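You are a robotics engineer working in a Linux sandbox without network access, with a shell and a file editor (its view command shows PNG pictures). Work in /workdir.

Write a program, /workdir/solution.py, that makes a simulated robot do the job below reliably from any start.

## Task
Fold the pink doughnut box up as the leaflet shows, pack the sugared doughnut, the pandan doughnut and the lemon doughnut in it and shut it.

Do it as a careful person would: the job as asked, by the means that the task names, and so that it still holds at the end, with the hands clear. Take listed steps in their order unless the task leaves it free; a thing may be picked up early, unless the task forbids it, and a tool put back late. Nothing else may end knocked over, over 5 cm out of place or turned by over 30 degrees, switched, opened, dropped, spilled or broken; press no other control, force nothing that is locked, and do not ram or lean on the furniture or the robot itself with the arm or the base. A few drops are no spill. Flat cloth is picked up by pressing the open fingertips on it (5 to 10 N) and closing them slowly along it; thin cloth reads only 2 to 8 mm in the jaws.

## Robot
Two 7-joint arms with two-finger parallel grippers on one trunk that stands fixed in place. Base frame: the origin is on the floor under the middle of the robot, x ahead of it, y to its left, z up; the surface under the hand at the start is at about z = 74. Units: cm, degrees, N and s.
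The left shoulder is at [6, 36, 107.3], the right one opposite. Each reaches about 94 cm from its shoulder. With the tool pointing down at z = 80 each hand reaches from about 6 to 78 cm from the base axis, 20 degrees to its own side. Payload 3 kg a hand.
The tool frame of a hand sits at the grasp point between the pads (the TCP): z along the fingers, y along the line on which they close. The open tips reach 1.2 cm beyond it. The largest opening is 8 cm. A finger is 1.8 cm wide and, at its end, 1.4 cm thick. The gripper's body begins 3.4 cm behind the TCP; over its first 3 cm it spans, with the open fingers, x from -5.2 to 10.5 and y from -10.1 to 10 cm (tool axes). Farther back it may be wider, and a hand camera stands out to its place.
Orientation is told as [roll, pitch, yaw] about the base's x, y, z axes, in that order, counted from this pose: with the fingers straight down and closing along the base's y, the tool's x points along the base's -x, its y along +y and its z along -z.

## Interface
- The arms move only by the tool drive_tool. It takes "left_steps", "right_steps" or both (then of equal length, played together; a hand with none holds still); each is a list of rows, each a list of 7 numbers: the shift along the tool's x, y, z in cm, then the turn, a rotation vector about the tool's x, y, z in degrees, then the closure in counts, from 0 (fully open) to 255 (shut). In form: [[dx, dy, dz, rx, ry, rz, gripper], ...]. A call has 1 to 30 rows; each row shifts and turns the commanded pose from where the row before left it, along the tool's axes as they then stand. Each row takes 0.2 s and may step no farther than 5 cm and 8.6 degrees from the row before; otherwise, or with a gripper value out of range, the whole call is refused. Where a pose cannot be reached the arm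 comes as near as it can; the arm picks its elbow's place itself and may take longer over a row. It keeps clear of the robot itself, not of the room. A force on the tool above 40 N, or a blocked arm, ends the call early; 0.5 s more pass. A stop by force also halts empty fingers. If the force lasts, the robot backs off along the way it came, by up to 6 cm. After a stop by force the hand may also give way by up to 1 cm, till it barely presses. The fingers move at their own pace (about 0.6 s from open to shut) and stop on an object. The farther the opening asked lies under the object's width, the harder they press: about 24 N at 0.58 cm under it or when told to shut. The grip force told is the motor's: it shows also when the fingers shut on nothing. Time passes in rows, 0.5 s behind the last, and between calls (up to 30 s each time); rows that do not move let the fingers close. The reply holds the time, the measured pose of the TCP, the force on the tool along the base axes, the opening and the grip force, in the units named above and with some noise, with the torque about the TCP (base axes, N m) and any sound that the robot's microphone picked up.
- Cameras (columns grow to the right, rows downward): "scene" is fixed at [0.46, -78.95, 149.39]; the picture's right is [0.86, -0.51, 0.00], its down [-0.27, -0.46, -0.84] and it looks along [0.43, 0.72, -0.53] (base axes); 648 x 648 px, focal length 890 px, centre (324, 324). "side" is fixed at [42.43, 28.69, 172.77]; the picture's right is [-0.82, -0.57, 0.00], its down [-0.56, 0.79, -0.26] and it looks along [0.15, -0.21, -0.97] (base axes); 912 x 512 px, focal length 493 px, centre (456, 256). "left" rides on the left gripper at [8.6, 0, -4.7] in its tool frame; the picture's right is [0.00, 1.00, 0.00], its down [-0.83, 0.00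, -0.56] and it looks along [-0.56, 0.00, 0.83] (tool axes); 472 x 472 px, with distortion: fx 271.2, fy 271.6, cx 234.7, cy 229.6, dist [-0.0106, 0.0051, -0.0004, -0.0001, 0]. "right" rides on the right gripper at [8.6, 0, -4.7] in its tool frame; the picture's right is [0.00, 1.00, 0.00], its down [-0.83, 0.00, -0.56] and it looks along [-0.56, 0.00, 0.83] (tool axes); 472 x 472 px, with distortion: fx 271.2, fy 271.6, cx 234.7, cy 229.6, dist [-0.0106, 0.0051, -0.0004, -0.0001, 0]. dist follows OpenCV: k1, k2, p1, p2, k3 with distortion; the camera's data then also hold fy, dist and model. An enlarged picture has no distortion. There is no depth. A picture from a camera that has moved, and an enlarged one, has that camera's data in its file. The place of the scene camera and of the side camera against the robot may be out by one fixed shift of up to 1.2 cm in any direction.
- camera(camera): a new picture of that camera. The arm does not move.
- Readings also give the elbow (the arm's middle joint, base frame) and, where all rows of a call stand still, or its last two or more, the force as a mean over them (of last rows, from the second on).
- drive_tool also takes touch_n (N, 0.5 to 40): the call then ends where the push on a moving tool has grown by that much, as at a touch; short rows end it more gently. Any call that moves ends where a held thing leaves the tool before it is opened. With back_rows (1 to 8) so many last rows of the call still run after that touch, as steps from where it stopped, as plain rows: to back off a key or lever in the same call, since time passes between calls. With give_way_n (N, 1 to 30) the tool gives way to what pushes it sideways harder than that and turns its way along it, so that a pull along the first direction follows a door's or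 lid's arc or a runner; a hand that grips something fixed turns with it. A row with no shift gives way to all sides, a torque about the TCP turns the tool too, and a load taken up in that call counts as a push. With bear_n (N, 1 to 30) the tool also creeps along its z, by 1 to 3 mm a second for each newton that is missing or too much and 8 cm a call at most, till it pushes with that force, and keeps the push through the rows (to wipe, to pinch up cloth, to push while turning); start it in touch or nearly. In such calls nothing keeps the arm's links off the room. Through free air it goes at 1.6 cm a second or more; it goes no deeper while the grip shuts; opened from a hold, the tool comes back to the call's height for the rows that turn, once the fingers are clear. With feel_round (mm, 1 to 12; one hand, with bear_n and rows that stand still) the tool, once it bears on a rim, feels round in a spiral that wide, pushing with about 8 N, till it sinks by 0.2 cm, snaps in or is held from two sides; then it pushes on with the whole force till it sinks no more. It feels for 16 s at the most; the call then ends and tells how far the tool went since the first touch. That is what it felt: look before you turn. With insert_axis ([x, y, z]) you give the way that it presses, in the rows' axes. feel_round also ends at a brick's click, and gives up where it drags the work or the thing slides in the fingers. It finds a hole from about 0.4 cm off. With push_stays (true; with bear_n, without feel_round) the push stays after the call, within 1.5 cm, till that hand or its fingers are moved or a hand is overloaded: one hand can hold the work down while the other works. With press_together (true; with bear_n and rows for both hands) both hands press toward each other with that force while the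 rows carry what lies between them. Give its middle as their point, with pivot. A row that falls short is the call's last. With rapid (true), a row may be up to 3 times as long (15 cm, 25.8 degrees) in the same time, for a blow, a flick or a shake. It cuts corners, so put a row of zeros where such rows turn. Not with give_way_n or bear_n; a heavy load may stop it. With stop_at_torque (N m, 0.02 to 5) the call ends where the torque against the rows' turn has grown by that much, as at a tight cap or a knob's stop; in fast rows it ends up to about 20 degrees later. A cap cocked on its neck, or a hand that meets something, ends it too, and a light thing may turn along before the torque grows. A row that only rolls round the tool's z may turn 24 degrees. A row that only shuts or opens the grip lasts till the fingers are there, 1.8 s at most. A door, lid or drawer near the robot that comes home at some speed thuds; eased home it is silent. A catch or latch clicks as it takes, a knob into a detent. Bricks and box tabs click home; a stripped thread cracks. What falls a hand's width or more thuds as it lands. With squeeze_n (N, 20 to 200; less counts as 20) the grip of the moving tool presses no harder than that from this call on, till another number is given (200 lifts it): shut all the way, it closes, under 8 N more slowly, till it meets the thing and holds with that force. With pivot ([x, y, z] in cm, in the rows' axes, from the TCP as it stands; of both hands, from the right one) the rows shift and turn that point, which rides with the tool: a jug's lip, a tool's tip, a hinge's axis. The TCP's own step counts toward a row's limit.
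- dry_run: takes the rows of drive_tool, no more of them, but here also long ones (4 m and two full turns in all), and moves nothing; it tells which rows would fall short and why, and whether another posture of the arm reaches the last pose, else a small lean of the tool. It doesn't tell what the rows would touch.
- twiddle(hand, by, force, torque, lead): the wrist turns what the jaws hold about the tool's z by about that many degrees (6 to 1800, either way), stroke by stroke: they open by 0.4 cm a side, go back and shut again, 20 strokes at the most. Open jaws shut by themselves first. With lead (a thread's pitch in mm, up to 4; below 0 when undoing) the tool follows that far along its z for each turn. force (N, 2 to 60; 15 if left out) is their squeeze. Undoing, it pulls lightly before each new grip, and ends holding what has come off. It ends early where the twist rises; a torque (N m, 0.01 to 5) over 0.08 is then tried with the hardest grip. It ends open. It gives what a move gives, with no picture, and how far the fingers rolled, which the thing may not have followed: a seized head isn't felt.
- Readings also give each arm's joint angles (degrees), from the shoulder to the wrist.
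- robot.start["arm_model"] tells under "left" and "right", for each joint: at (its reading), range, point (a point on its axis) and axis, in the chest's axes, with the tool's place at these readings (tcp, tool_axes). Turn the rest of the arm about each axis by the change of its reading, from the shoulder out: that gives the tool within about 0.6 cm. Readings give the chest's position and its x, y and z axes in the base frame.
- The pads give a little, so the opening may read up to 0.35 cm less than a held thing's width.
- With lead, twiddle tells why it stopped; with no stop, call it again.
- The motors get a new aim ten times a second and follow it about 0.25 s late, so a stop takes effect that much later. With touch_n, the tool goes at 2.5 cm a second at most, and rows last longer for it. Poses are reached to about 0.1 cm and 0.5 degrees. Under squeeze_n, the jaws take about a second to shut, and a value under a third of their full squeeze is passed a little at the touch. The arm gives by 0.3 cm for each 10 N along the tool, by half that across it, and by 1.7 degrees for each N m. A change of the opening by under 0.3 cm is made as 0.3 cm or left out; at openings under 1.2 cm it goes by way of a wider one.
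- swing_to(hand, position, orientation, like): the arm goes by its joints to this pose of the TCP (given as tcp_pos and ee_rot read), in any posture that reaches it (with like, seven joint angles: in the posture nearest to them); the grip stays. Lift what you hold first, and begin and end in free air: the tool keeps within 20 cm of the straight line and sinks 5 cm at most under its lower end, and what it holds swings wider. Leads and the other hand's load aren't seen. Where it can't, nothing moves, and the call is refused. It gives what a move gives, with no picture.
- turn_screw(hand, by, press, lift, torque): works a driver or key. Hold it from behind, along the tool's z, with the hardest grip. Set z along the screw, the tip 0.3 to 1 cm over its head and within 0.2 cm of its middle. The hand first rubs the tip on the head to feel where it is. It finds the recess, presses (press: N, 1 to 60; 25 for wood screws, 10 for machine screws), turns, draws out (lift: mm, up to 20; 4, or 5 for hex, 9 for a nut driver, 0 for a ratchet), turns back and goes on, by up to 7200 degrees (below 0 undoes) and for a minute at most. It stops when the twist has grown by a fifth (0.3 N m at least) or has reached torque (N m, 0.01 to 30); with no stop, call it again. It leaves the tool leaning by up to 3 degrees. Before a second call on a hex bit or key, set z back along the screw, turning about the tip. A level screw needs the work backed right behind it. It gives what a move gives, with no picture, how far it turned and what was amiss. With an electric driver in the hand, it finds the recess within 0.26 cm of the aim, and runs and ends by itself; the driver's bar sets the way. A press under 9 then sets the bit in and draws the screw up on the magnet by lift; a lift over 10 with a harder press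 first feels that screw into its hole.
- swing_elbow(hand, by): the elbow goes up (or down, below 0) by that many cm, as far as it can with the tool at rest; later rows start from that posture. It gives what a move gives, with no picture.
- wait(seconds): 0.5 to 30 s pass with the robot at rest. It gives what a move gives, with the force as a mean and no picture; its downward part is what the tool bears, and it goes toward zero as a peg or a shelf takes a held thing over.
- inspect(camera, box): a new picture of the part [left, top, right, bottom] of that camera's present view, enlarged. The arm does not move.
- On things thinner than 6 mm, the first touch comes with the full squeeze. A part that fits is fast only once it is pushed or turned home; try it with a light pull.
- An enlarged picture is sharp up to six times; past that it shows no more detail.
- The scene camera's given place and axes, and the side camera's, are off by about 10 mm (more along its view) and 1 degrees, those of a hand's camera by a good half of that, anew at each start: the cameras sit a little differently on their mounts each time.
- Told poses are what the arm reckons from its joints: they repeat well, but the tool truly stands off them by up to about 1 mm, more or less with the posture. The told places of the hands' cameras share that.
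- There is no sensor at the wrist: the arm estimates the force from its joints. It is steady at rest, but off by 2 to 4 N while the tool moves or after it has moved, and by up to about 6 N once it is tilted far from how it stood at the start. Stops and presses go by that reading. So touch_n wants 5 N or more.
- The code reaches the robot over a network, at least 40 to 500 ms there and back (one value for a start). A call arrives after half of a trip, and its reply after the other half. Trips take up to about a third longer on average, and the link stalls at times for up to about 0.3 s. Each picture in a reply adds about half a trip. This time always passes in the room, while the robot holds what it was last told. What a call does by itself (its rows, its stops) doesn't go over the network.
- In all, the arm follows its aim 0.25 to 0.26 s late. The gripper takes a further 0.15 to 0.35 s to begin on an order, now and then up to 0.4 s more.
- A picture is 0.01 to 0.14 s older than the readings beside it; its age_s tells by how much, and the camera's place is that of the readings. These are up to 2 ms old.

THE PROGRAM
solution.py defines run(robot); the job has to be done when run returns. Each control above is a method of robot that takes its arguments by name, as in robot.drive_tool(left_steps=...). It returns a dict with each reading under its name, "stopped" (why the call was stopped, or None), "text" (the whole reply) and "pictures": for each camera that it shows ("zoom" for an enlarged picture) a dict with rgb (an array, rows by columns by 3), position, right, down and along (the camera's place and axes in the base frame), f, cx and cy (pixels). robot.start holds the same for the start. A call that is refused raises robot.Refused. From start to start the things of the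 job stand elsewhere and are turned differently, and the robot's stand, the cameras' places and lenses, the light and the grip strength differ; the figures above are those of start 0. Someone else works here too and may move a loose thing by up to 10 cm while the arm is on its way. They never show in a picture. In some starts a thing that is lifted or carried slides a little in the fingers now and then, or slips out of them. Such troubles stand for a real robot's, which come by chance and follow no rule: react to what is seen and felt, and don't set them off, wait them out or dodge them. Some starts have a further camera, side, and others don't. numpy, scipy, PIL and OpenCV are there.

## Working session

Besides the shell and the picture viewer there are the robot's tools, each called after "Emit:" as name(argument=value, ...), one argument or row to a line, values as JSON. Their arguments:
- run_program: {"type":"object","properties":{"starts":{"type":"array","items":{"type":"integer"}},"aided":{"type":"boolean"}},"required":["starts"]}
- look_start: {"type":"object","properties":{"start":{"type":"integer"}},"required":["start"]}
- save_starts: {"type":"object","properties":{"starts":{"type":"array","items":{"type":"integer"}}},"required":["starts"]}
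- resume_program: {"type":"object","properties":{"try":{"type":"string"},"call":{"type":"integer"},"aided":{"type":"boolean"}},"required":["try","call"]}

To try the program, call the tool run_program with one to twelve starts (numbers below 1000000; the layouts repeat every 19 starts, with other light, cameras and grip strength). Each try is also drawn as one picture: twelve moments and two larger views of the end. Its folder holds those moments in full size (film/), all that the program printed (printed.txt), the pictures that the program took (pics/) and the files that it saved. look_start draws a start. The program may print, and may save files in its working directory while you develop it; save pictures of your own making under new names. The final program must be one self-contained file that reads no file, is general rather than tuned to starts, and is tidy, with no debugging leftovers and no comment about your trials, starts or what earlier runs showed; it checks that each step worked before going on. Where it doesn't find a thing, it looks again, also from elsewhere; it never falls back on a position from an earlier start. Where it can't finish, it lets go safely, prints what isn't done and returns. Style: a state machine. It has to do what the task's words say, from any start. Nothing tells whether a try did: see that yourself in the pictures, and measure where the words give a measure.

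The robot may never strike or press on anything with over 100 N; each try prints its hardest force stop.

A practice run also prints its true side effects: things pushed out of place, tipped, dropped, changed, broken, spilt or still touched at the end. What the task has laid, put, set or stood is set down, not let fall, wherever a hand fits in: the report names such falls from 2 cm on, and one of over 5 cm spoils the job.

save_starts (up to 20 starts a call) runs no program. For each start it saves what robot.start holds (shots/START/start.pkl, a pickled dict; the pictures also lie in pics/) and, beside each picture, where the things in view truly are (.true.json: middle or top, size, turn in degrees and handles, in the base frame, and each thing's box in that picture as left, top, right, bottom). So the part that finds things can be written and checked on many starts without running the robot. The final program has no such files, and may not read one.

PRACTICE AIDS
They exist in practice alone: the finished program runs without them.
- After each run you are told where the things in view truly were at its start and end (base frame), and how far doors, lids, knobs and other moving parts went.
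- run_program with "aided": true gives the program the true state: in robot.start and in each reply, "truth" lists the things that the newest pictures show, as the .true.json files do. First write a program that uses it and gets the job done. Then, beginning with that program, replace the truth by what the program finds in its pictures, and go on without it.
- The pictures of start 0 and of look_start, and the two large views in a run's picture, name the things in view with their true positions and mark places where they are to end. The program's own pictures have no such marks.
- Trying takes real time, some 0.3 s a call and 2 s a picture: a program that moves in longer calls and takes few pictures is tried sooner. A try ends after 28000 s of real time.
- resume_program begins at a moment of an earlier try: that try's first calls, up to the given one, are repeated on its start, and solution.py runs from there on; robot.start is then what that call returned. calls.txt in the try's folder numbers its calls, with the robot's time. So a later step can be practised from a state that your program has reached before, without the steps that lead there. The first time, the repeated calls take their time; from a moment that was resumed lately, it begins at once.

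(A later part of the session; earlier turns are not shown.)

```bash
cd /workdir && cat src/moves.py
```

```text
# ---------------------------------------------------------------- hand movements on the card
TIP, FLANK, FINGER = 1.25, .88, 1.38    # a fingertip: its reach past the TCP, half its width, its thickness


def underside(r, a):
    """The point at radius r on the outer face of a panel that stands at angle a, in its hinge's frame."""
    return [r * cos(a) + HALF * sin(a), 0, HALF + r * sin(a) - HALF * cos(a)]


def pusher(hinge, reach, a, lean, overlap):
    """Shut fingers behind a panel of that reach: its edge lies on their flank, later their tip on its face."""
    if a < 90 - lean:
        return hinge.pose(underside(reach, a), 0, lean, at=(-FLANK, 0, TIP - overlap), width=0)
    return hinge.pose(underside(reach - overlap, a), 0, lean, at=(-FLANK, 0, TIP), width=0)


def presser(box, x, y, bearing, height=0.):
    """Open fingers with the lower edges of their tips at that height over the flat card."""
    return box.pose([x, y, 2 * HALF + height], bearing, 25, at=(FLANK, 0, TIP), width=8)


class Lift:
    """Walks the shut fingertips down the cut edge of a flat panel, corner by corner, till it lies on their flank."""
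    STEP = .55
    YAW, ROLL = np.degrees(np.arcsin([.2 / FINGER, STEP / 2 / FINGER]))

    def __init__(self, hinge, reach, leaned=1.8):
        self.hinge, self.reach, self.leaned, self.push = hinge, reach, leaned, 0.

    def corner(self, k, x, z, yaw, roll, lean=0, up=0):
        return self.hinge.pose([x, k * FINGER, z], yaw, np.hypot(roll, lean), np.degrees(np.arctan2(-roll, lean)),
                               at=(-FLANK, -k * FINGER, TIP - up), width=0)

    def ready(self):
        return self.corner(1, self.reach + 1.2, 2.5, self.YAW, 0)

    def feel_edge(self, H, hand):
        """Finds the table, then slides along just over it till the card's edge pushes back."""
        def skim(x, z):
            H.go(hand, self.corner(1, x, z, self.YAW, 0), step=.15)
            return H.pose(hand).p[2] - H.aim[hand].p[2], H.force(hand) @ self.hinge.R[:, 0]
        H.go(hand, self.corner(1, self.reach + 1.2, .4, self.YAW, 0), step=.4)
        table = np.clip(skim(self.reach + 1.2, -.25)[0] - .25, -.15, .15)
        skim(self.reach + 1.2, table + .1)
        lag, idle = skim(self.reach + .7, table + .04)
        for self.push in np.arange(-.3, 1.3, .15):
            if skim(self.reach - self.push, table + .04 - np.clip(lag, -.1, .1))[1] > idle + 5:
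                break
        return idle

    def walk(self, H, hand):
        idle = self.feel_edge(H, hand)
        near, top = self.reach - self.push, self.STEP + .2
        self.push += .15
        H.go(hand, self.corner(1, near - .05, top, self.YAW, self.ROLL), self.corner(1, near - .1, top, 0, self.ROLL),
             self.corner(-1, near - .15, .2, -self.YAW, self.ROLL), step=.2, turn=3)
        self.push -= np.clip((H.force(hand) @ self.hinge.R[:, 0] - idle - 6) / 30, 0, .2)

    def at(self, height, ease=0., overlap=STEP):
        x = np.sqrt(self.reach ** 2 - height ** 2) - self.push + ease
        k = ramp(height, .7, 1, 1.4, 0)
        return self.corner(-1, x, height + .2, -self.YAW * k, self.ROLL * k,
                           ramp(height, .6, 0, self.leaned, 27), overlap)


HEIGHTS = (.8, 1, 1.2, 1.4, 1.6, 1.8, 2.2, 2.8, 3.4, 4, 5, 6, 7, 8.5, 10)


def lift_front(H, hand, hinge):
    """Raises the flat front wall and lets it down to where it rests."""
    lift = Lift(hinge, 6.5)
    H.go(hand, raised(lift.ready(), 3), lift.ready())
    lift.walk(H, hand)
    H.go(hand, *[lift.at(6.5 * sin(a), ramp(a, 25, 0, 45, .5), ramp(a, 25, .55, 60, 1.3))
                    for a in (6, 7.5, *range(9, 20, 2), 22, 25, 28, 31, *range(35, 61, 5))])
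    H.go(hand, *[pusher(hinge, 6.5, a, 27, 1) for a in (50, 40, 30, 20)], pusher(hinge, 9, 20, 27, 1), step=1)


def crease_front(H, hand, hinge, first):
    """Bends the front wall far over and holds it there, so that it springs back to upright."""
    def way(a):
        return pusher(hinge, 6.5, a, ramp(a, 70, 27, 120, 15), 1.3)
    beyond = pusher(hinge, 9, first, 27, 1.3)
    H.go(hand, raised(beyond, 3), beyond)
    H.go(hand, *map(way, [*range(first, 140, 5), *range(141, 154, 3)]), step=1)
    H.wait(60)
    H.go(hand, *map(way, range(145, 59, -10)), step=1.5)
    H.go(hand, H.shifted(hand, 5 * UP))


def fold_back(H, box, angle):
    """Raises back wall, lid and tuck flap as one sheet, and creases the back wall's hinge."""
    reach = 23.35

    def hinge(a):
        return box.child(ramp(a, 66, 4.5, 100, -1), 5.65, 90)

    def rising(a, overlap=None):
        return pusher(hinge(a), reach - ramp(a, 30, .6, 70, .2), a, 27, overlap or ramp(a, 35, .55, 55, 1.2))

    def way(a):
        radius = ramp(a, 100, 21, 110, 17, 120, 12, 128, 8, 134, 5.5)
        return pusher(hinge(a), reach, a, ramp(a, 120, 27, 140, 18), reach - radius)
    first = int(np.clip(angle - 10, 5, 65))
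    if angle < 8:
        lift, first = Lift(hinge(0), reach), 30
        H.go('left', raised(lift.ready(), 20), raised(lift.ready(), 8), lift.ready())
        lift.walk(H, 'left')
        H.go('left', *map(lift.at, HEIGHTS))
    else:
        beyond = pusher(hinge(first), reach + 2.5, first, 27, .5)
        H.go('left', raised(beyond, 24 - reach * sin(first)), beyond, rising(first))
    # A finger that slid inward under load would buckle the lid's hinge, so it goes in while the sheet eases back.
    H.go('left', *map(rising, [*range(first, 70, 5), 70, 64, 58, 52]), rising(52, 3), step=1.5)
    H.go('left', *[rising(a, ramp(a, 52, 3, 95, 2.1)) for a in range(55, 96, 5)], step=2)
    H.go('left', *map(way, [*range(100, 121, 4), *range(122, 151, 2)]), step=1.5)
    H.wait(60)
    H.go('left', *map(way, [*range(146, 99, -4), 90, 80, 70]), step=2.5)
    H.go('left', raised(way(70), 12))


def front_grip(E, firm, y=-5.7, z=0., width=0):
    """On the front wall: in its middle to tow the box, or near the other end to hold it firmly."""
    x, height, lean = (-5.5, 4.7, 20) if firm else (0, 4.2, -12 * E.k)
    return E.pose([x, y, height + z], 180, lean, width=width)


def pinch_front(H, E, firm):
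    """The hand of the other end takes the front wall; for a firm hold it then presses it down."""
    z = .35 * firm
    H.go(E.other, front_grip(E, firm, -7.5, 5, 7), front_grip(E, firm, -7.2, z, 7), front_grip(E, firm, z=z, width=5),
         front_grip(E, firm, z=z), step=1.5)
    H.go(E.other, front_grip(E, firm, z=z), front_grip(E, firm), step=.2)
    if not .1 < H.width(E.other) < .7:
        raise Trouble('the front wall is not in the jaws')


def side_grip(E, y=-3.1, z=0., width=0):
    return E.pose([-10.5, y, 5.2 + z], -90, 30, width=width)


def pinch_side(H, E):
    """The hand of the other end takes the finished side wall there and presses it down."""
    H.go(E.other, side_grip(E, z=1.8, width=4.5), side_grip(E, z=.3, width=4.5), side_grip(E, z=.3), step=1.5)
    H.go(E.other, side_grip(E, z=.3), side_grip(E), step=.2)
    if not .5 < H.width(E.other) < 1.3:
        raise Trouble('the side wall is not in the jaws')


def rim_press(E, height=0.):
    return E.pose([-10.95, 0, 6.77 + height], 180, 38, at=(.7 - FLANK, 0, TIP), width=8)


def fold_front_ear(H, E):
    """The back of one open finger sweeps the ear far in and holds it there."""
    def way(e):
        touch = np.array([10.5, -5.65]) + 3.4 * np.array([cos(e), sin(e)]) + HALF * np.array([sin(e), -cos(e)])
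        return E.pose([*touch, 3.7], -90, at=(-FLANK * np.clip(cos(e) * 3, -1, 1), ramp(e, 0, 4.7, 20, 6.2), 0), width=8)
    H.go(E.hand, E.pose([26, -8, 22], -90, width=8), raised(way(-35), 5))
    H.go(E.hand, way(-35), step=2)
    H.go(E.hand, *map(way, range(-20, 151, 10)), step=1)
    H.wait(20)
    H.go(E.hand, *map(way, range(140, 49, -10)), step=1.5)
    H.go(E.hand, E.pose([26, -5, 12], -90, width=8))


def level(E, x, y, z, width=0):
    """A hand that lies almost level and points in from the end, under the lid's wing."""
    return E.pose([x, y, z], 180, 69, 0, width=width)


def lay_hand(H, E, y, width):
    H.go(E.hand, E.pose([26, 0, 16], -90, width=width), E.pose([26, 4, 12], -135, 35, 0), level(E, 21, y, 6, width))


def stand_hand(H, E):
    H.go(E.hand, E.pose([26, 0, 12], -135, 35, 0), E.pose([28, 0, 16], -90))


def fold_back_ear(H, E):
    """The rear finger draws the ear forward. The open jaws keep the hand's camera in front of the lid's wing."""
    def way(e):
        r, w = 4.4 / cos(e) if e < 10 else ramp(e, 10, 4.4, 60, 3.9, 120, 2.8), ramp(e, 35, 6, 85, 2.2, 100, 0)
        touch = np.array([10.5, 5.65]) + r * np.array([cos(e), -sin(e)]) + HALF * np.array([sin(e), cos(e)])
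        return E.pose([*touch, 4.1], 180, 69, 0, at=(FLANK, w / 2 + ramp(e, 70, 0, 110, FINGER), TIP), width=w)
    lay_hand(H, E, 6.5, 6)
    H.go(E.hand, way(-40), step=1.5)
    H.go(E.hand, *map(way, [*range(-30, 91, 10), *range(95, 156, 5)]), step=1)
    H.wait(20)
    H.go(E.hand, *map(way, range(145, 104, -10)), level(E, 13, 1.5, 3.9), level(E, 21, 1, 6), step=1.5)
    stand_hand(H, E)


def lift_flap(H, E):
    """Raises the flat side flap and lets it down to where it rests."""
    reach, hinge = 13.58, E.box.child(E.k * 10.82, 0, E.bearing(0))
    lift = Lift(hinge, reach, 4.5)
    H.go(E.hand, raised(lift.ready(), 12), lift.ready())
    lift.walk(H, E.hand)
    H.go(E.hand, *map(lift.at, HEIGHTS[:-3]))
    H.go(E.hand, *[pusher(hinge, reach - ramp(a, 30, .6, 70, .2), a, 27, ramp(a, 35, .55, 55, 1.2))
                   for a in range(30, 71, 5)], step=1.5)
    H.wait(15)
    H.go(E.hand, *[pusher(hinge, reach, a, 27, 1.5) for a in range(60, 29, -10)], step=1.5)
    H.go(E.hand, E.pose([27, 0, 8], 0, 20), E.pose([30, 0, 12], -90, width=8))


def astride(E, x, z, lean=0, at=(0, 0, 0), width=8):
    """Jaws across the side wall, tipped toward the front so that the hand stays off the lid."""
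    return turned(E.pose([x, -.8, z], -90, lean, 0, at, width), E.box.R[:, 0], 8, E.box.world([0, -.8, z]))


def rolling(E, a, width=8):
    """The inner finger on the inner wall, which points to the angle a from the top of the upright outer wall."""
    x, _, z = underside(ramp(a, 110, 4.6, 180, 4, 210, 3.4), a)
    return astride(E, 10.35 + x, ramp(a, 180, 7, 230, 6.55) + z, ramp(a, 130, 20, 200, 0),
                   (0, width / 2 + ramp(a, 150, FINGER, 190, 0), TIP), width)


def cradle(E, outer, off=0., width=4.1):
    """The jaws round the rolled flap, whose outer wall stands at that angle."""
    pose = turned(rolling(E, 200, width), E.box.R[:, 1], E.k * (90 - outer), E.box.world([E.k * 10.82, 0, 0]))
    return pose._replace(p=pose.p - off * pose.R[:, 2])


def stand_flap(H, E):
    """One open finger stands the straight flap up and begins to roll its inner wall."""
    def rising(a):
        x, _, z = underside(13.4, a)
        return astride(E, 10.82 + x, z, ramp(a, 30, 0, 60, 20), (0, 4 + FINGER, TIP - 1.6))
    H.go(E.hand, E.pose([30, 0, 24], -45), E.pose([30, 0, 12], -90))
    H.go(E.hand, astride(E, 25.5, 6.6, 0, (0, 4 + FINGER, TIP - 1.6)), rising(29), step=2)
    H.go(E.hand, *map(rising, range(35, 86, 5)), *[rolling(E, a) for a in range(110, 151, 10)], step=1)


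def roll_flap(H, E):
    H.go(E.hand, *[rolling(E, a) for a in range(160, 201, 10)], step=1)
    H.go(E.hand, *[rolling(E, 200, w) for w in (7.5, 7, 6.5, 6, 5.5, 5, 4.5, 4.1)], step=1)


def stand_rolled_flap(H, E, outer):
    """Takes up a flap that has been rolled before and has sprung back to that angle."""
    outer = np.clip(outer, 48, 90)
    H.go(E.hand, E.pose([28, 0, 24], -90), cradle(E, outer, 7, 6.5))
    H.go(E.hand, cradle(E, outer, 0, 6.5), *[cradle(E, a) for a in np.linspace(outer, 90, 9)], step=1)
    work_wall(H, E, CLAMP[:1])


def unroll_flap(H, E):
    H.go(E.hand, *[cradle(E, a, (90 - a) / 25) for a in range(90, 49, -10)], cradle(E, 50, 8, 6), step=1)


# Stages of the jaws astride the double wall: (x, z, opening).
CLAMP = ((9.05, 4, 3.8), (9.6, 3.8, 2.6), (10.1, 3.9, 1.5), (10.4, 4, 0))
EASE = ((10, 4, 2.6), (9.05, 4, 3.8))


def work_wall(H, E, stages):
    for x, z, width in stages:
        H.go(E.hand, astride(E, x, z, width=width), step=.4)
        H.wait(.5)


def push_home(H, E):
    """The palm presses the clamped wall down, first with the jaws snug and then eased, till its tabs click."""
    heard = H.heard
    work_wall(H, E, ((10.4, 4, .9),))
    idle = H.force(E.hand)[2]
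    work_wall(H, E, ((10.4, 3, .9), (10.4, 3, 2.2)))
    for _ in range(3):
        missing = 31 - (H.force(E.hand)[2] - idle)
        if H.heard > heard or missing < 3:
            break
        H.go(E.hand, H.shifted(E.hand, -UP * min(missing / 25, .5)), step=.15)
        H.wait(1)


def leave_wall(H, E):
    H.go(E.hand, H.shifted(E.hand, 0, 3), astride(E, 10.4, 12, width=3), E.pose([24, -3, 16], -90))


def tip_lid(H, E):
    """Bends the upright lid back a little, so that its wing is out of the rising flap's way."""
    def way(a, z=0):
        return E.pose(np.array([7, 5.4, 6.63 + z]) + 14.5 * along(a), 0, 28, -50, (0, -FINGER, TIP), 0)
    H.go(E.hand, way(18, 8), way(18))
    H.go(E.hand, *map(way, range(10, -27, -6)), step=1.5)
    H.wait(3)
    H.go(E.hand, way(5), way(5, 8), step=2)


def prop_back(H, E, back, lid):
    """The other hand draws the lid's wing forward. That brings the sagging back wall upright and its ear down."""
    def way(x, y, z, lean=45):
        return E.pose([-x, y, z], 180, lean, width=8)
    wing = 6 + 6.5 * cos(back) + 7.7 * cos(back + lid)
    H.go(E.other, way(14, -8, 20, 35), way(19, wing, 20.5), way(12.6, wing, 14.2))
    H.go(E.other, way(12.6, 1.3 - 7.7 * sin(lid), 14.2), step=.7)
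    H.wait(4)


def leave_back(H, E):
    H.go(E.other, E.pose([-12.6, 4, 14.2], 180, 45), E.pose([-19, 4, 20.5], 180, 45))


def fold_wing(H, E, lid):
    """The jaws come in level, bend the wing far in and squeeze it toward the lid."""
    def way(e):
        y = 5.9 + ramp(e, 0, max(0, -6.6 * sin(lid)), 110, 0)
        r = ramp(e, 60, 4.3, 120, 3.4)
        w = min(6.5, r * sin(e) + .3 + ramp(e, 110, 2.8, 156, 0)) if e > 90 else ramp(e, 30, 2, 70, 6.5)
        touch = [9.7 + r * cos(e) + HALF * sin(e), y - r * sin(e) + HALF * cos(e), 13.2]
        return E.pose(touch, 180, 80, 0, at=(FLANK, -w / 2 - ramp(e, 70, FINGER, 110, 0), TIP), width=w)
    H.go(E.hand, E.pose([28, 0, 18], -90, width=2), E.pose([26, 5, 17], -135, 40, 0), E.pose([21, 11.5, 13.4], 180, 80, 0))
    H.go(E.hand, way(-30), step=1.5)
    H.go(E.hand, *map(way, [*range(-20, 131, 10), 138, 146, 156]), step=1)
    H.wait(20)
    H.go(E.hand, *map(way, (140, 120, 100, 80)), step=1.5)
    H.go(E.hand, E.pose([21, 4, 13.4], 180, 80, 0), E.pose([26, 0, 17], -135, 40, 0), E.pose([28, 0, 18], -90))


def along(a):
    """The direction, in the box's frame, of a lid or tuck flap that has turned by a from upright."""
    return np.array([0, -sin(a), cos(a)])


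def fold_tuck(H, E, lid, tuck):
    """Pinches the tuck flap and turns it far over while the lid bends back, which leaves the box wide open."""
    def way(angles, r=4.7, width=0):
        p = np.array([4, 5.85, 6.63]) + 10.95 * along(angles[0]) + r * along(sum(angles))
        return E.pose(p, 0, sum(angles), -90, width=width)
    first, bent = np.array([lid, tuck]), np.array([-73, 127])
    H.go(E.hand, way(first, 13, 7))
    H.go(E.hand, way(first, 4.7, 7), way(first), step=1.5)
    H.wait(.5)
    if not .1 < H.width(E.hand) < .7:
        raise Trouble('the tuck flap is not in the jaws')
    H.go(E.hand, *map(way, np.linspace(first, bent, 21)), step=1, turn=5)
    H.wait(20)
    H.go(E.hand, *map(way, np.linspace(bent, .6 * bent, 8)), step=1)
    H.go(E.hand, way(.6 * bent, 4.7, 5))
    H.go(E.hand, way(.6 * bent, 12, 5), E.pose([20, -2, 32], -45))


def shut_lid(H, E, lid, tuck):
    """One finger brings the lid over while the other bends the tuck flap in behind the front wall;
    then the first presses the lid home."""
    width, last, hinge = 5., 68, np.array([-3, 5.55, 6.63])

    def straddle(a, off=0):
        t = ramp(a, min(lid, -10), tuck, 0, 95, 30, 114, 56, 114, last, 104)
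        touch = hinge + 10.95 * along(a) + 3 * along(a + t) + (HALF + off) * along(a + t - 90)
        depth = HALF - (touch - hinge) @ along(a - 90)
        lean = max(-5, a - np.degrees(np.arccos(min(1, depth / width))))
        at = (0, width / 2 + ramp(a + t - lean, 75, FINGER, 105, 0), TIP)
        return E.pose(touch, 0, lean, -90, at, width), lean

    pose, leaned = straddle(last)
    radius = np.hypot(*(E.box.local(pose.p + pose.R @ [0, -E.k * width / 2, TIP]) - hinge)[1:])

    def press(a):
        touch = hinge + (radius + ramp(a, last, 0, 90, 1)) * along(a) + HALF * along(a - 90)
        return E.pose(touch, 0, ramp(a, last, leaned, 78, 2, 88, -5), -90, (0, -width / 2, TIP), width)
    H.go(E.hand, raised(straddle(lid, 2)[0], 8), straddle(lid, 1.5)[0])
    angles = [*np.arange(lid, 30, 4), *range(32, 46, 3), *range(48, last + 1, 2)]
    H.go(E.hand, *[straddle(a)[0] for a in angles if a >= lid], step=.7)
    H.go(E.hand, *map(press, (70, 72, 74, 76, 78, 82, 86, 88, 90, 92)), step=.5)
    H.wait(30)
    H.go(E.hand, raised(press(92), 1.5), step=.3)
    H.go(E.hand, raised(press(92), 14))


# ---------------------------------------------------------------- hand movements on the doughnuts
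def holds_doughnut(H):
    """A light grip's force reads unevenly, so it is read up to three times."""
    for _ in range(3):
        if H.reply['right_grip_force'] > .55:
            return True
        H.wait(.5)
    return False


def grip_doughnut(H, pose):
    """Narrows the jaws, a millimetre more at each go, till they just bear on the soft doughnut."""
    for width in (5.25, 5.15, 5.05, 4.95, 4.85):
        H.go('right', pose._replace(width=5.75))
        H.go('right', *[pose._replace(width=width)] * 3)
        H.wait(.5)
        if H.reply['right_grip_force'] > .8:
            return
    raise Trouble('there is no doughnut in the jaws')
```

```bash
cd /workdir && cat src/core.py src/dev.py
```

```text
import re
import numpy as np
import cv2
from collections import Counter, namedtuple
from contextlib import suppress
from scipy.optimize import least_squares
from scipy.spatial.transform import Rotation

# ---------------------------------------------------------------- geometry
UP = np.array([0., 0., 1.])
DOWNWARD = np.diag([-1., 1., -1.])
SIDE = {'left': -1, 'right': 1}
OTHER = {'left': 'right', 'right': 'left'}
Pose = namedtuple('Pose', 'p R width', defaults=[None])


class Trouble(Exception):
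    """A step did not work."""


def sin(a):
    return np.sin(np.radians(a))


def cos(a):
    return np.cos(np.radians(a))


def unit(v):
    v = np.asarray(v, float)
    return v / np.linalg.norm(v)


def about(axis, angle):
    return Rotation.from_rotvec(unit(axis) * np.radians(angle)).as_matrix()


def wrap(a):
    return (a + 180) % 360 - 180


def ramp(a, *knots):
    """Interpolates between knots given as a0, value0, a1, value1, ..."""
    return float(np.interp(a, knots[0::2], knots[1::2]))


def raised(pose, by):
    return pose._replace(p=pose.p + UP * by)


def turned(pose, axis, angle, centre):
    Q = about(axis, angle)
    return Pose(centre + Q @ (pose.p - centre), Q @ pose.R, pose.width)


class Frame:
    """A level frame that stands on the table."""

    def __init__(self, origin, yaw):
        self.o, self.yaw, self.R = np.array(origin, float), float(yaw), about(UP, yaw)

    def world(self, p):
        return self.o + np.asarray(p, float) @ self.R.T

    def local(self, p):
        return (np.asarray(p, float) - self.o) @ self.R

    def child(self, x, y, yaw=0):
        return Frame(self.world([x, y, 0]), self.yaw + yaw)

    def pose(self, p, camera, lean=0, toward=None, at=(0, 0, 0), width=None):
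        """The tool pose that has its point `at` on p. Upright, the hand has its camera on the
        bearing `camera`; from there it leans by `lean` to the bearing `toward`."""
        toward = camera if toward is None else toward
        R = self.R @ about([-sin(toward), cos(toward), 0], lean) @ about(UP, camera - 180) @ DOWNWARD
        return Pose(self.world(p) - R @ np.asarray(at, float), R, width)


class End:
    """The box's frame as the hand that works at one end has it: x points out of that end, y to the lid."""

    def __init__(self, box, hand):
        self.box, self.hand, self.other, self.k = box, hand, OTHER[hand], SIDE[hand]

    def bearing(self, b):
        return b if self.k > 0 else 180 - b

    def pose(self, p, camera, lean=0, toward=None, at=(0, 0, 0), width=None):
        toward = camera if toward is None else toward
        return self.box.pose([self.k * p[0], p[1], p[2]], self.bearing(camera), lean, self.bearing(toward),
                             (at[0], self.k * at[1], at[2]), width)


# ---------------------------------------------------------------- motion
SHOULDER = {'left': (6, 36), 'right': (6, -36)}


class Hands:
    """Drives both tools through poses in the base frame and keeps track of their aims."""

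    def __init__(self, robot):
        self.robot, self.reply, self.heard = robot, robot.start, 0
        self.closure = {h: self.counts(self.width(h)) for h in SIDE}
        self.aim = {h: self.pose(h) for h in SIDE}

    @staticmethod
    def counts(width):
        return int(round(255 * (1 - np.clip(width, 0, 8) / 8)))

    def pose(self, hand):
        R = Rotation.from_euler('xyz', self.reply[hand + '_ee_rot'], degrees=True).as_matrix()
        return Pose(np.array(self.reply[hand + '_tcp_pos'], float), R @ DOWNWARD)

    def force(self, hand):
        return np.array(self.reply[hand + '_wrist_force'], float)

    def width(self, hand):
        return float(self.reply[hand + '_grip_width'])

    def cut(self, ways, step, turn):
        """Cuts the ways into poses one row apart, in step with each other."""
        legs = max(len(w) for w in ways.values())
        ways = {h: [self.aim[h]] + list(w) + [w[-1]] * (legs - len(w)) for h, w in ways.items()}
        poses = {h: [] for h in ways}
        for i in range(legs):
            shift = {h: w[i + 1].p - w[i].p for h, w in ways.items()}
            spin = {h: Rotation.from_matrix(w[i].R.T @ w[i + 1].R).as_rotvec() for h, w in ways.items()}
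            n = max(max(np.linalg.norm(shift[h]) / step, np.degrees(np.linalg.norm(spin[h])) / turn) for h in ways)
            n = max(1, int(np.ceil(n - 1e-6)))
            for h, w in ways.items():
                poses[h] += [Pose(w[i].p + shift[h] * k / n, w[i].R @ Rotation.from_rotvec(spin[h] * k / n).as_matrix(),
                                  w[i + 1].width) for k in range(1, n + 1)]
        return poses

    def rows(self, hand, poses):
        rows, last, closure = [], self.aim[hand], self.closure[hand]
        for pose in poses:
            closure = closure if pose.width is None else self.counts(pose.width)
            spin = Rotation.from_matrix(last.R.T @ pose.R).as_rotvec(degrees=True)
            rows.append([*map(float, last.R.T @ (pose.p - last.p)), *map(float, spin), closure])
            last = pose
        return rows

    def move(self, ways, step=4.5, turn=8.):
        """Follows the ways. If card springs out of the jaws or jolts the hand, which ends a call,
        the rest is driven anew."""
        poses, jolts = self.cut(ways, step, turn), 0
        while any(poses.values()):
            rows = {h: self.rows(h, p[:30]) for h, p in poses.items()}
            self.note(self.robot.drive_tool(**{h + '_steps': r for h, r in rows.items()}))
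            stopped, short = self.reply['stopped'], 'short' in self.reply['text']
            done = int(re.search(r'row (\d+)', stopped).group(1)) if stopped and 'row ' in stopped else 30
            for h, r in rows.items():
                self.closure[h], self.aim[h] = r[:done][-1][6], poses[h][:done][-1]._replace(width=None)
            poses = {h: p[done:] for h, p in poses.items()}
            if stopped or short:
                meant, self.aim = self.aim, {h: self.pose(h) for h in SIDE}
                jolts += self.jolted(meant)
                if short or jolts > 3 or not ('held thing' in stopped or self.jolted(meant)):
                    raise Trouble(stopped or 'a pose is out of reach')
                poses = self.cut({h: [meant[h]] + poses.get(h, []) for h in SIDE}, step, turn)

    def note(self, reply):
        self.reply = reply
        self.heard += reply['text'].count('click')

    def jolted(self, meant):
        """Tells a brief jolt, after which both hands are still about where they should be, from an obstacle."""
        force = re.search(r'limit at (\d+) N', self.reply['stopped'] or '')
        return bool(force) and int(force.group(1)) < 44 and all(
            np.linalg.norm(self.pose(h).p - meant[h].p) < 1.6 for h in SIDE)

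    def settle(self, hand):
        """In free air: swings a strayed elbow back to the outer side and takes the aim from the readings."""
        joints, (x, y) = np.array(self.reply[hand + '_joint angles']), self.pose(hand).p[:2] - SHOULDER[hand]
        strayed = joints[0] - (np.degrees(np.arctan2(SIDE[hand] * y, x)) - 12)
        if not -30 < strayed < 16:
            with suppress(self.robot.Refused):
                self.note(self.robot.swing_to(hand=hand, position=list(self.reply[hand + '_tcp_pos']),
                                              orientation=list(self.reply[hand + '_ee_rot']),
                                              like=list(joints + strayed * np.array([-1, 0, 1, 0, 0, 0, 0]))))
        self.aim[hand] = self.pose(hand)

    def go(self, hand, *poses, **options):
        self.move({hand: poses}, **options)

    def shifted(self, hand, by, width=None):
        return Pose(self.aim[hand].p + np.asarray(by, float), self.aim[hand].R, width)

    def wait(self, seconds):
        for start in np.arange(0, seconds, 30):
            self.note(self.robot.wait(seconds=float(min(30, seconds - start))))

    def press(self, hand, pose, force):
        """Comes down on the pose from just above it and bears on with about that force."""
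        self.go(hand, raised(pose, .8))
        idle = self.force(hand)[2]
        self.go(hand, raised(pose, -force / 45), step=.3)
        for _ in range(3):
            missing = force - (self.force(hand)[2] - idle)
            if abs(missing) > 3:
                self.go(hand, self.shifted(hand, -UP * np.clip(missing / 40, -.3, .3)), step=.15)


# ---------------------------------------------------------------- development only
import sys, pickle, time
np.set_printoptions(precision=2, suppress=True, linewidth=200)
LOG = open('log.txt', 'w')
_print = print
def log(*a): _print(*a, file=LOG, flush=True)
def print(*a): _print(*a); log('PRINT', *a)
def panel_name(n):
    return n.replace('pink doughnut box ', '').replace('lid wing', 'wing').replace('wall top', 'top').replace(' wall', '').replace(' flap', '')
def short(n): return n.replace('right ', 'R').replace('left ', 'L').replace(' ear', 'E')
ATTEMPTS = 3
class Late(Exception): pass
KNOWN = {}; SHOTS = []; JOB = []
def true_box(z=74.):
    t = KNOWN['pink doughnut box']
    return Frame([t['centre'][0], t['centre'][1], z], t['yaw'])
def true_angles(): return {panel_name(n): t['now'] for n, t in KNOWN.items() if 'now' in t}
class Spy:
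    def __init__(s, r):
        s.r = r; s.start = r.start; s.Refused = r.Refused; s.n = 0; s.last = {}; s.note(r.start); s.t0 = time.time()
    def note(s, rep):
        for t in rep.get('truth', []): KNOWN[t['name']] = dict(t, call=s.n)
    def __getattr__(s, k):
        f = getattr(s.r, k)
        def g(*a, **kw):
            rep = f(*a, **kw); s.n += 1; s.note(rep)
            if rep.get('clock', 0) > 1600: raise Late
            names, fr = [], sys._getframe(1)
            while fr and fr.f_code.co_name != 'run':
                if fr.f_code.co_name not in ('go', 'move', 'wait', 'views', 'carry', '<listcomp>'): names.append(fr.f_code.co_name)
                fr = fr.f_back
            tag = '/'.join(names[::-1][:3])
            if k == 'camera':
                SHOTS.append(dict(n=s.n, tag=tag, hand=kw['camera'], known={a: dict(b) for a, b in KNOWN.items()}, pose=tuple(JOB[0].H.pose(kw['camera']))[:2] if kw['camera'] in SIDE else None,
                                  cam={a: b for a, b in rep['pictures'][kw['camera']].items() if a != 'rgb'}))
                pickle.dump(SHOTS, open('shots.pkl', 'wb'))
            if k in ('drive_tool', 'wait', 'swing_to'): s.state(rep, tag + '*' * (k == 'swing_to'), [h for h in SIDE if h + '_steps' in kw or kw.get('hand') == h])
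            odd = [l for l in rep['text'].split('\n') if k != 'dry_run' and ('short' in l or 'sound' in l or 'heard' in l or 'microphone' in l or l.startswith('stopped'))]
            if odd: log('   !', s.n, ' '.join(odd)[:200])
            return rep
        return g
    def state(s, rep, tag, hands):
        f = lambda v, k: ','.join(f'{x:.{k}f}' for x in v)
        F = JOB[0].box or Frame([0, 0, 0], 0); A = true_angles()
        ch = {n: a for n, a in A.items() if abs(a - s.last.get(n, 0)) >= 2}; s.last.update(ch)
        b = KNOWN.get('pink doughnut box')
        bs = f"box({f(F.local(b['centre']), 1)})y{wrap(b['yaw'] - F.yaw):.0f}" + (f"t{b['tilt']}" if b['tilt'] else '') + ('' if b['call'] == s.n else '?') if b else ''
        hs = ' '.join(f"{h[0].upper()}({f(F.local(rep[h + '_tcp_pos']), 2 if 'lift' in tag or 'feel' in tag else 1)})F({f(np.array(rep[h + '_wrist_force']) @ F.R, 0)})w{rep[h + '_grip_width']:.1f}J({f(rep[h + '_joint angles'], 0)})" for h in hands)
        log(f"{s.n} {tag} t{rep['clock']:.0f} {hs} {bs}", ' '.join(f'{short(n)}={a:.0f}' for n, a in sorted(ch.items())))
NET = True
_look, _refine, _find = Eyes.look, refine, Eyes.find_doughnut
QS = []
def refine(*a):
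    q = _refine(*a); QS.append(round(q, 2)); return q
def look(s, *unknown):
    QS.clear(); before = s.state(), set(s.loose), dict(s.errors); failed = None
    try: _look(s, *unknown)
    except Trouble as t: failed = t
    SHOTS[-1].update(before=before, unknown=unknown); pickle.dump(SHOTS, open('shots.pkl', 'wb'))
    if not KNOWN:
        log('   look', s.box.o[:2], round(s.box.yaw, 1), QS, {short(n): round(s.angles[n]) for n in unknown})
    else:
        T, A = true_box(), true_angles(); d = T.local(s.box.o)[:2]; dy = wrap(s.box.yaw - T.yaw)
        off = {n: a for n, a in A.items() if abs(a - s.angles[n]) > 9 and n in s.loose}
        net = NET and (failed or abs(d).max() > .8 or abs(dy) > 3 or any(abs(A.get(n, 0) - s.angles[n]) > 12 for n in unknown))
        log('   look', d, round(dy, 1), QS, *[f'{short(n)}={s.angles[n]:.0f}/{A.get(n, 0):.0f}' for n in {*unknown, *off}], 'NET' if net else '')
        if net: s.box = T; s.angles.update({n: a for n, a in A.items() if n in s.loose}); failed = None
    if failed: raise failed
def find_doughnut(s, name, hand):
    seen = _find(s, name, hand)
    log('   doughnut', name, seen, s.box.local(s.doughnuts[name]), s.doughnuts[name] - KNOWN[name + ' doughnut']['centre'] if KNOWN else ''); return seen
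Eyes.look, Eyes.find_doughnut = look, find_doughnut
def run(robot):
    spy = Spy(robot); job = Job(spy); JOB.append(job)
    with suppress(Late): job.run(*START(job))
    log('real seconds', time.time() - spy.t0, 'cpu', time.process_time())
def START(job): return ()
```

```bash
cd /workdir && cat src/eyes.py
```

```text
# ---------------------------------------------------------------- the box's panels
TABLE, HALF = 74., .125    # the table's height and half the card's thickness


def panels():
    """name: (parent, a point on the hinge, the hinge's axis, outline), all in the flat blank."""
    def strip(x0, x1, y0, y1):
        return [(x0, y0), (x1, y0), (x1, y1), (x0, y1)]
    ear = [(10.5, 11.95), (13.3, 11.75), (15.75, 10.35), (15.75, 6.4), (15.35, 6), (10.5, 6)]
    wing = [(9.7, 22.45), (15.3, 20.45), (15.3, 17.05), (13.3, 14.4), (12.3, 13.4), (10.7, 12.55), (9.7, 12.4)]
    tuck = [(9.27, 23.11), (9.27, 26.6), (8.57, 28.3), (6.87, 29)]
    found = {'base': (None, (0, 0), (1, 0), strip(-10.82, 10.82, -5.65, 5.65)),
             'front': ('base', (0, -5.65), (-1, 0), strip(-10.5, 10.5, -5.65, -12.15)),
             'back': ('base', (0, 5.65), (1, 0), strip(-10.5, 10.5, 5.65, 12.16)),
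             'lid': ('back', (0, 12.16), (1, 0), strip(-9.7, 9.7, 12.16, 23.11)),
             'tuck': ('lid', (0, 23.11), (1, 0), tuck + [(-x, y) for x, y in tuck[::-1]])}
    for hand, k in SIDE.items():
        for name, parent, outline in (('front ear', 'front', [(x, -y) for x, y in ear]), ('back ear', 'back', ear),
                                      ('wing', 'lid', wing), ('outer', 'base', strip(10.82, 17.34, -5.8, 5.8)),
                                      ('top', hand + ' outer', strip(17.34, 18, -5.4, 5.4)),
                                      ('inner', hand + ' top', [(18, -5.4), (24.4, -5.1), (24.4, 5.1), (18, 5.4)])):
            found[f'{hand} {name}'] = parent, (k * outline[0][0], 0), (0, -k), [(k * x, y) for x, y in outline]
    return found


PANELS = panels()
OWNER = np.array([i for i, panel in enumerate(PANELS.values()) for _ in panel[3]])
CORNERS = np.array([(x, y, HALF) for panel in PANELS.values() for x, y in panel[3]])
OUTLINES = {name: np.flatnonzero(OWNER == i) for i, name in enumerate(PANELS)}
NEXT = np.concatenate([np.roll(outline, -1) for outline in OUTLINES.values()])


def shape(state):
    """The corners of all panels and their normals in the base frame. A state holds x, y, yaw and the panels' angles."""
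    placed = {None: (cv2.Rodrigues(UP * np.radians(state['yaw']))[0], np.array([state['x'], state['y'], TABLE]))}
    for name, (parent, point, axis, _) in PANELS.items():
        R, origin = placed[parent]
        turn = R @ cv2.Rodrigues(np.radians(state[name]) * np.array([*axis, 0.]))[0]
        placed[name] = turn, origin + (R - turn) @ [*point, HALF]
    R, origin = (np.array([placed[name][i] for name in PANELS])[OWNER] for i in (0, 1))
    return np.einsum('nij,nj->ni', R, CORNERS) + origin, R[:, :, 2]


# ---------------------------------------------------------------- pictures
def blurred(image, sigma):
    return cv2.GaussianBlur(image.astype(np.float32), (0, 0), sigma)


def sample(image, uv):
    """The picture's values at these places, and 0 outside it."""
    rows = uv.astype(np.float32).reshape(len(uv), -1, 2)
    return cv2.remap(image, rows, None, cv2.INTER_LINEAR).reshape(uv.shape[:-1] + image.shape[2:])


class View:
    """A picture from a hand's camera, sorted by colour. Colours are taken against the table's own green."""

    def __init__(self, hand, picture):
        self.hand, self.error = hand, np.zeros(6)
        self.place, self.axes = np.array(picture['position']), np.array([picture[k] for k in ('right', 'down', 'along')])
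        self.K = np.array([[picture['f'], 0, picture['cx']], [0, picture.get('fy', picture['f']), picture['cy']], [0, 0, 1]])
        self.rgb = blurred(cv2.undistort(picture['rgb'], self.K, np.array(picture.get('dist', np.zeros(5)))), .7) + 4
        red, green, blue = np.log(self.rgb).transpose(2, 0, 1)
        red, blue, light = red - green, blue - green, self.rgb.max(2) / np.percentile(self.rgb.max(2), 70)
        greenest = (light > .4) & (red < np.percentile(red[light > .4], 30))
        self.red, self.blue = red - np.median(red[greenest]), blue - np.median(blue[greenest])
        self.table = ((np.hypot(self.red, self.blue) < .075) & (light > .25)).astype(np.float32)
        self.pink = ((abs(self.red - .56) < .34) & (self.blue > .03 + .06 * self.red) & (light > .15)).astype(np.float32)
        self.worth = cv2.resize(1.25 * self.pink - .75 * self.table - .25, None, None, .5, .5, cv2.INTER_AREA)
        closed = cv2.morphologyEx(self.red, cv2.MORPH_CLOSE, np.ones((7, 7)))
        self.cut = blurred(np.clip(closed - self.red - .04, 0, .2) * cv2.morphologyEx(self.pink, cv2.MORPH_CLOSE, np.ones((7, 7))), 1)
        self.rim, self.outward = self.find_rim()

    def find_rim(self):
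        """The points where pink card borders on the table, and the directions out of the card there."""
        border = self.pink - cv2.erode(self.pink, np.array([[0, 1, 0], [1, 1, 1], [0, 1, 0]], np.uint8))
        points = np.argwhere(border)[::2, ::-1].astype(float)
        if not len(points):
            return points, points
        outward = -sample(np.dstack(np.gradient(blurred(self.pink, 1.5))[::-1]), points)
        outward /= np.linalg.norm(outward, axis=1, keepdims=True) + 1e-6
        across = points[:, None] + np.arange(-2, 4.1, .5)[:, None] * outward[:, None]
        excess = sample(self.rgb[..., 1] * np.expm1(self.red), across)
        good = (sample(self.pink, across[:, 0]) > .9) & (sample(self.table, across[:, -1]) > .9)
        inside = np.clip(excess[good] / excess[good, :4].mean(1, keepdims=True), 0, 1).sum(1) / 2 - 2.25
        return points[good] + inside[:, None] * outward[good], outward[good]

    def camera(self):
        """Its place and axes, corrected for the way it sits on its mount."""
        return self.place + self.error[:3] @ self.axes, cv2.Rodrigues(np.radians(self.error[3:]))[0] @ self.axes

    def project(self, points):
        place, axes = self.camera()
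        seen = (points - place) @ axes.T @ self.K.T
        return seen[..., :2] / np.maximum(seen[..., 2:], 1)

    def ground(self, uv, z=TABLE):
        place, axes = self.camera()
        rays = np.c_[uv, np.ones(len(uv))] @ np.linalg.inv(self.K).T @ axes
        return place + rays * (z - place[2]) / np.minimum(rays[:, 2:], -.05)

    def outline(self, corners, normals):
        """Where the corners of those faces show that are turned to the camera."""
        facing = np.sign(np.sum(normals * (self.place - corners), axis=1, keepdims=True))
        return self.project(corners + HALF * facing * normals)

    def cover(self, uv, shrink=1):
        mask, fixed = np.zeros([n // shrink for n in self.pink.shape], np.uint8), (16 * ((uv + .5) / shrink - .5)).astype(np.int32)
        for outline in OUTLINES.values():
            cv2.fillPoly(mask, [fixed[outline]], 1, shift=4)
        return mask

    def match(self, uv, within):
        """Pairs the points of the rim with the nearest edges on the outside of the drawn box."""
        along = uv[NEXT] - uv
        length = np.linalg.norm(along, axis=1) + 1e-6
        part = np.clip(np.sum((self.rim[:, None] - uv) * along, axis=2) / length ** 2, 0, 1)
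        foot = uv + part[..., None] * along
        covered = sample(self.cover(uv), foot + 2.5 * self.outward[:, None])
        gap = np.linalg.norm(self.rim[:, None] - foot, axis=2)
        gap[(covered > 0) | (abs(self.outward @ along.T) > .5 * length) | (length < 3)] = np.inf
        near = gap.min(1) < within
        return self.rim[near], gap.argmin(1)[near]


# ---------------------------------------------------------------- fitting the panels to pictures
PLACE = ('x', 'y', 'yaw')


def overlap(views, state):
    """Pink inside the drawn box counts for a state, table inside it against."""
    solid = shape(state)
    return sum(cv2.mean(v.worth * v.cover(v.outline(*solid), 2))[0] * v.worth.size for v in views)


def climb(views, state, step):
    """Shifts and turns the box in ever smaller steps for as long as it overlaps better."""
    best = overlap(views, state)
    while step > .3:
        tries = [{**state, key: state[key] + k * step * size} for key, size in zip(PLACE, (1, 1, 4)) for k in (-1, 1)]
        scores = [overlap(views, s) for s in tries]
        if max(scores) > best:
            best, state = max(scores), tries[np.argmax(scores)]
        else:
            step /= 2
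    return best, state


def search(views, state):
    """Tries the box in all turns on the two largest patches of pink card."""
    view = max(views, key=lambda v: len(v.rim))
    count, patches, _, middles = cv2.connectedComponentsWithStats(view.pink.astype(np.uint8))
    rims = np.bincount(sample(patches.astype(np.float32), np.round(view.rim - 2 * view.outward)).astype(int), minlength=count)
    starts = []
    for patch in np.argsort(-rims[1:])[:2] + 1:
        for yaw in range(-180, 180, 20):
            middle = shape({**state, 'x': 0, 'y': 0, 'yaw': yaw})[0].mean(0)
            x, y, _ = view.ground(middles[patch][None], middle[2])[0] - middle
            starts.append({**state, 'x': x, 'y': y, 'yaw': yaw})
    starts.sort(key=lambda s: -overlap(views, s))
    return max((climb(views, s, 4) for s in [state] + starts[:10]), key=lambda tried: tried[0])[1]


def scan(views, state, panel):
    """The panel's angle that best explains the pink areas and the sharp cut edges in the pictures."""
    edges, parts = OUTLINES[panel][:-1], np.linspace(.05, .95, 10)[:, None, None]

    def score(angle):
        trial = {**state, panel: angle}
        solid = shape(trial)
        length = np.linalg.norm(solid[0][NEXT[edges]] - solid[0][edges], axis=1)
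        points = solid[0][edges] + parts * (solid[0][NEXT[edges]] - solid[0][edges])
        sharp = sum(sample(v.cut, v.project(points)).mean(0) @ length for v in views)
        return overlap(views, trial) + 40 * sharp - .15 * abs(angle - state[panel])
    return max(np.arange({'lid': -63, 'front': 0, 'back': 0}.get(panel, -12), 112, 3.), key=score)


def refine(views, state, slack, errors, reach=12):
    """Least squares between rims and edges. slack tells how far each value of the state is free to go;
    errors are those of the cameras, which are adjusted too where slack names their hand."""
    keys, hands = [k for k in slack if k in state], [h for h in SIDE if h in slack]
    scale = np.r_[[slack[k] for k in keys], np.repeat([slack[h] for h in hands], 6)]
    first, x = np.array([state[k] for k in keys]), np.zeros(len(scale))

    def outlines(x):
        state.update(zip(keys, first + (x * scale)[:len(keys)]))
        errors.update(zip(hands, (x * scale)[len(keys):].reshape(-1, 6)))
        solid = shape(state)
        for view in views:
            view.error = errors[view.hand]
        return [view.outline(*solid) for view in views]

    def misses(x):
        found = []
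        for uv, (points, edges) in zip(outlines(x), pairs):
            (u, v), (du, dv) = (points - uv[edges]).T, (uv[NEXT[edges]] - uv[edges]).T
            found.append((u * dv - v * du) / np.hypot(du, dv))
        return np.concatenate(found)
    for within in np.r_[np.geomspace(reach, 2.5, 6), 2.5]:
        pairs = [view.match(uv, within) for view, uv in zip(views, outlines(x))]
        miss = misses(x)
        slope = np.array([(misses(x + 1e-3 * step) - miss) / 1e-3 for step in np.eye(len(x))])
        weighted = slope / (1 + (3 * miss / within) ** 2) / 2
        x = x - np.linalg.solve(weighted @ slope.T + np.eye(len(x)), weighted @ miss + x)
    return sum(len(view.match(uv, 1.5)[0]) for view, uv in zip(views, outlines(x))) / sum(len(view.rim) for view in views)


# ---------------------------------------------------------------- doughnuts and free table
DOUGHNUTS = ('sugared', 'pandan', 'lemon')
Ring = namedtuple('Ring', 'p pale')


def level_grid(x, y, z):
    return np.stack(np.broadcast_arrays(x[:, None], y, z), -1)


def find_rings(view):
    """Doughnuts show as dark holes in evenly lit rings of dough. They lie on the board, on the table or in the box."""
    grid, near = level_grid(np.arange(15, 90, .12), np.arange(-60, 60, .12), TABLE + 2.6), np.arange(-14, 15) * .12
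    hole = np.interp(np.hypot(near[:, None], near), [.5, 1.3], [0, 1]).astype(np.float32)
    fit = np.pad(cv2.matchTemplate(np.log(sample(view.rgb[..., 0], view.project(grid)) + 4), hole, cv2.TM_CCOEFF_NORMED), 14)
    peaks = (fit > .77) & (fit == cv2.dilate(fit, np.ones((31, 31))))
    circle, rings = np.array([[cos(a), sin(a), 0] for a in range(0, 360, 15)]), []
    for p in grid[peaks][np.argsort(-fit[peaks])]:
        middle, dough = view.project(p[None]), view.project(p + 1.7 * circle)
        red, blue = (np.median(sample(colour, dough)) for colour in (view.red, view.blue))
        dim, lit = np.percentile(np.log(sample(view.rgb[..., 0], dough) + 4), [12, 88])
        deep = dim - np.log(sample(view.rgb[..., 0], middle)[0] + 4) > .34
        steep = unit(view.place - p)[2] > cos(57)
        if deep and steep and red > .15 and blue < .02 and red + blue > .3 * (lit - dim) - .18:
            around = view.project(p + 3.6 * circle - UP)
            under = .25 if sample(view.pink, around).mean() > .4 else 0 if sample(view.table, around).mean() > .7 else 1.2
            rings.append(Ring(view.ground(middle, TABLE + under + 1.7)[0] - .6 * UP, blue > -.17))
    return rings


def free_depth(views, state, doughnuts):
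    """How far ahead the table is free in the strip where the box is worked on."""
    x = np.arange(50, 95, .5)
    grid = level_grid(x, np.arange(5, 48, .5), TABLE)
    free = sum(sample(v.table + cv2.dilate(v.cover(v.outline(*shape(state))), np.ones((15, 15))), v.project(grid)) for v in views) > .5
    free |= np.min([np.linalg.norm(grid - p, axis=2) for p in doughnuts], axis=0) < 11
    taken = cv2.morphologyEx(np.uint8(~free), cv2.MORPH_OPEN, np.ones((7, 7))).any(1)
    return x[np.argmax(taken)] if taken.any() else x[-1]


class Eyes:
    """What the hands' cameras know of the box and the doughnuts."""

    def __init__(self, robot, H):
        self.robot, self.H, self.errors = robot, H, {hand: np.zeros(6) for hand in SIDE}
        self.box, self.angles, self.far, self.doughnuts = None, dict.fromkeys(PANELS, 0.), None, {}
        self.loose = set()    # the panels that neither lie on the table nor are held by others

    def view(self, hand):
        view = View(hand, self.robot.camera(camera=hand)['pictures'][hand])
        view.error = self.errors[hand]
        return view

    def views(self):
        """Pictures of the box from the hands that are high enough to see it whole."""
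        views = [self.view(hand) for hand in SIDE if self.H.pose(hand).p[2] > TABLE + 20]
        return [view for view in views if len(view.rim) > 20]

    def state(self):
        box = self.box or Frame([0, 0, TABLE], 0)
        return {**self.angles, 'x': box.o[0], 'y': box.o[1], 'yaw': box.yaw}

    def accept(self, state):
        self.box = Frame([state['x'], state['y'], TABLE], wrap(state['yaw']))
        self.angles.update({name: state[name] for name in PANELS})

    def expect(self, **angles):
        self.angles.update(angles)
        self.loose.update(angles)

    def lock(self, **angles):
        self.angles.update(angles)
        self.loose.difference_update(angles)

    def find_blank(self, views):
        """Finds the flat blank anywhere in these pictures and, by its known shape, how the cameras sit."""
        if not views:
            return False
        state, errors = search(views, self.state()), {}
        found = refine(views, state, {'x': 3, 'y': 3, 'yaw': 10, 'left': .6, 'right': .6}, errors) > .75
        if found:
            self.errors = errors
            self.accept(state)
        return found

    def fit(self, views, state, unknown, reach):
        for panel in 2 * unknown:
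            state[panel] = scan(views, state, panel)
        slack = {'x': 2, 'y': 2, 'yaw': 8, **dict.fromkeys(sorted(self.loose), 4)}
        return refine(views, state, slack, self.errors, reach), state

    def guesses(self, views, unknown):
        """Fits that give up ever more of what was expected."""
        loose = [name for name in PANELS if name in self.loose]
        yield self.fit(views, self.state(), unknown, 6)
        yield self.fit(views, climb(views, self.state(), 2)[1], unknown, 10)
        yield self.fit(views, self.state(), loose, 6)
        found = search(views, self.state())
        yield self.fit(views, dict(found), unknown, 10)
        yield self.fit(views, found, loose, 10)

    def look(self, *unknown):
        """Finds the box again, and the angles of these panels."""
        self.loose.update(unknown)
        views, best, found = self.views(), .5, None
        for quality, state in self.guesses(views, unknown) if views else ():
            if quality > best + .03:
                best, found = quality, state
            if best > .8:
                break
        if not found:
            raise Trouble('the box is not to be seen as it should be')
        self.accept(found)

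    def find_doughnuts(self):
        """Finds all three in one picture: the sugared one is pale, the glazed ones follow it along the board."""
        rings = find_rings(self.view('right'))
        pale, glazed = [r.p for r in rings if r.pale][:1], [r.p for r in rings if not r.pale][:2]
        if len(pale + glazed) < 3:
            return False
        self.doughnuts = dict(zip(DOUGHNUTS, pale + sorted(glazed, key=lambda p: np.linalg.norm(p - pale[0]))))
        return True

    def find_doughnut(self, name, hand):
        """Finds it again: it is the nearest one of its kind that is not in another one's place."""
        others = [p for other, p in self.doughnuts.items() if other != name]
        places = [ring.p for ring in find_rings(self.view(hand)) if ring.pale == (name == DOUGHNUTS[0])
                  and min(np.linalg.norm(ring.p - p) for p in others) > 2.5]
        if places:
            self.doughnuts[name] = min(places, key=lambda p: np.linalg.norm(p - self.doughnuts[name]))
        return bool(places)

    def packed(self, name):
        return all(abs(self.box.local(self.doughnuts[name])) < [9, 4.5, 3])
```

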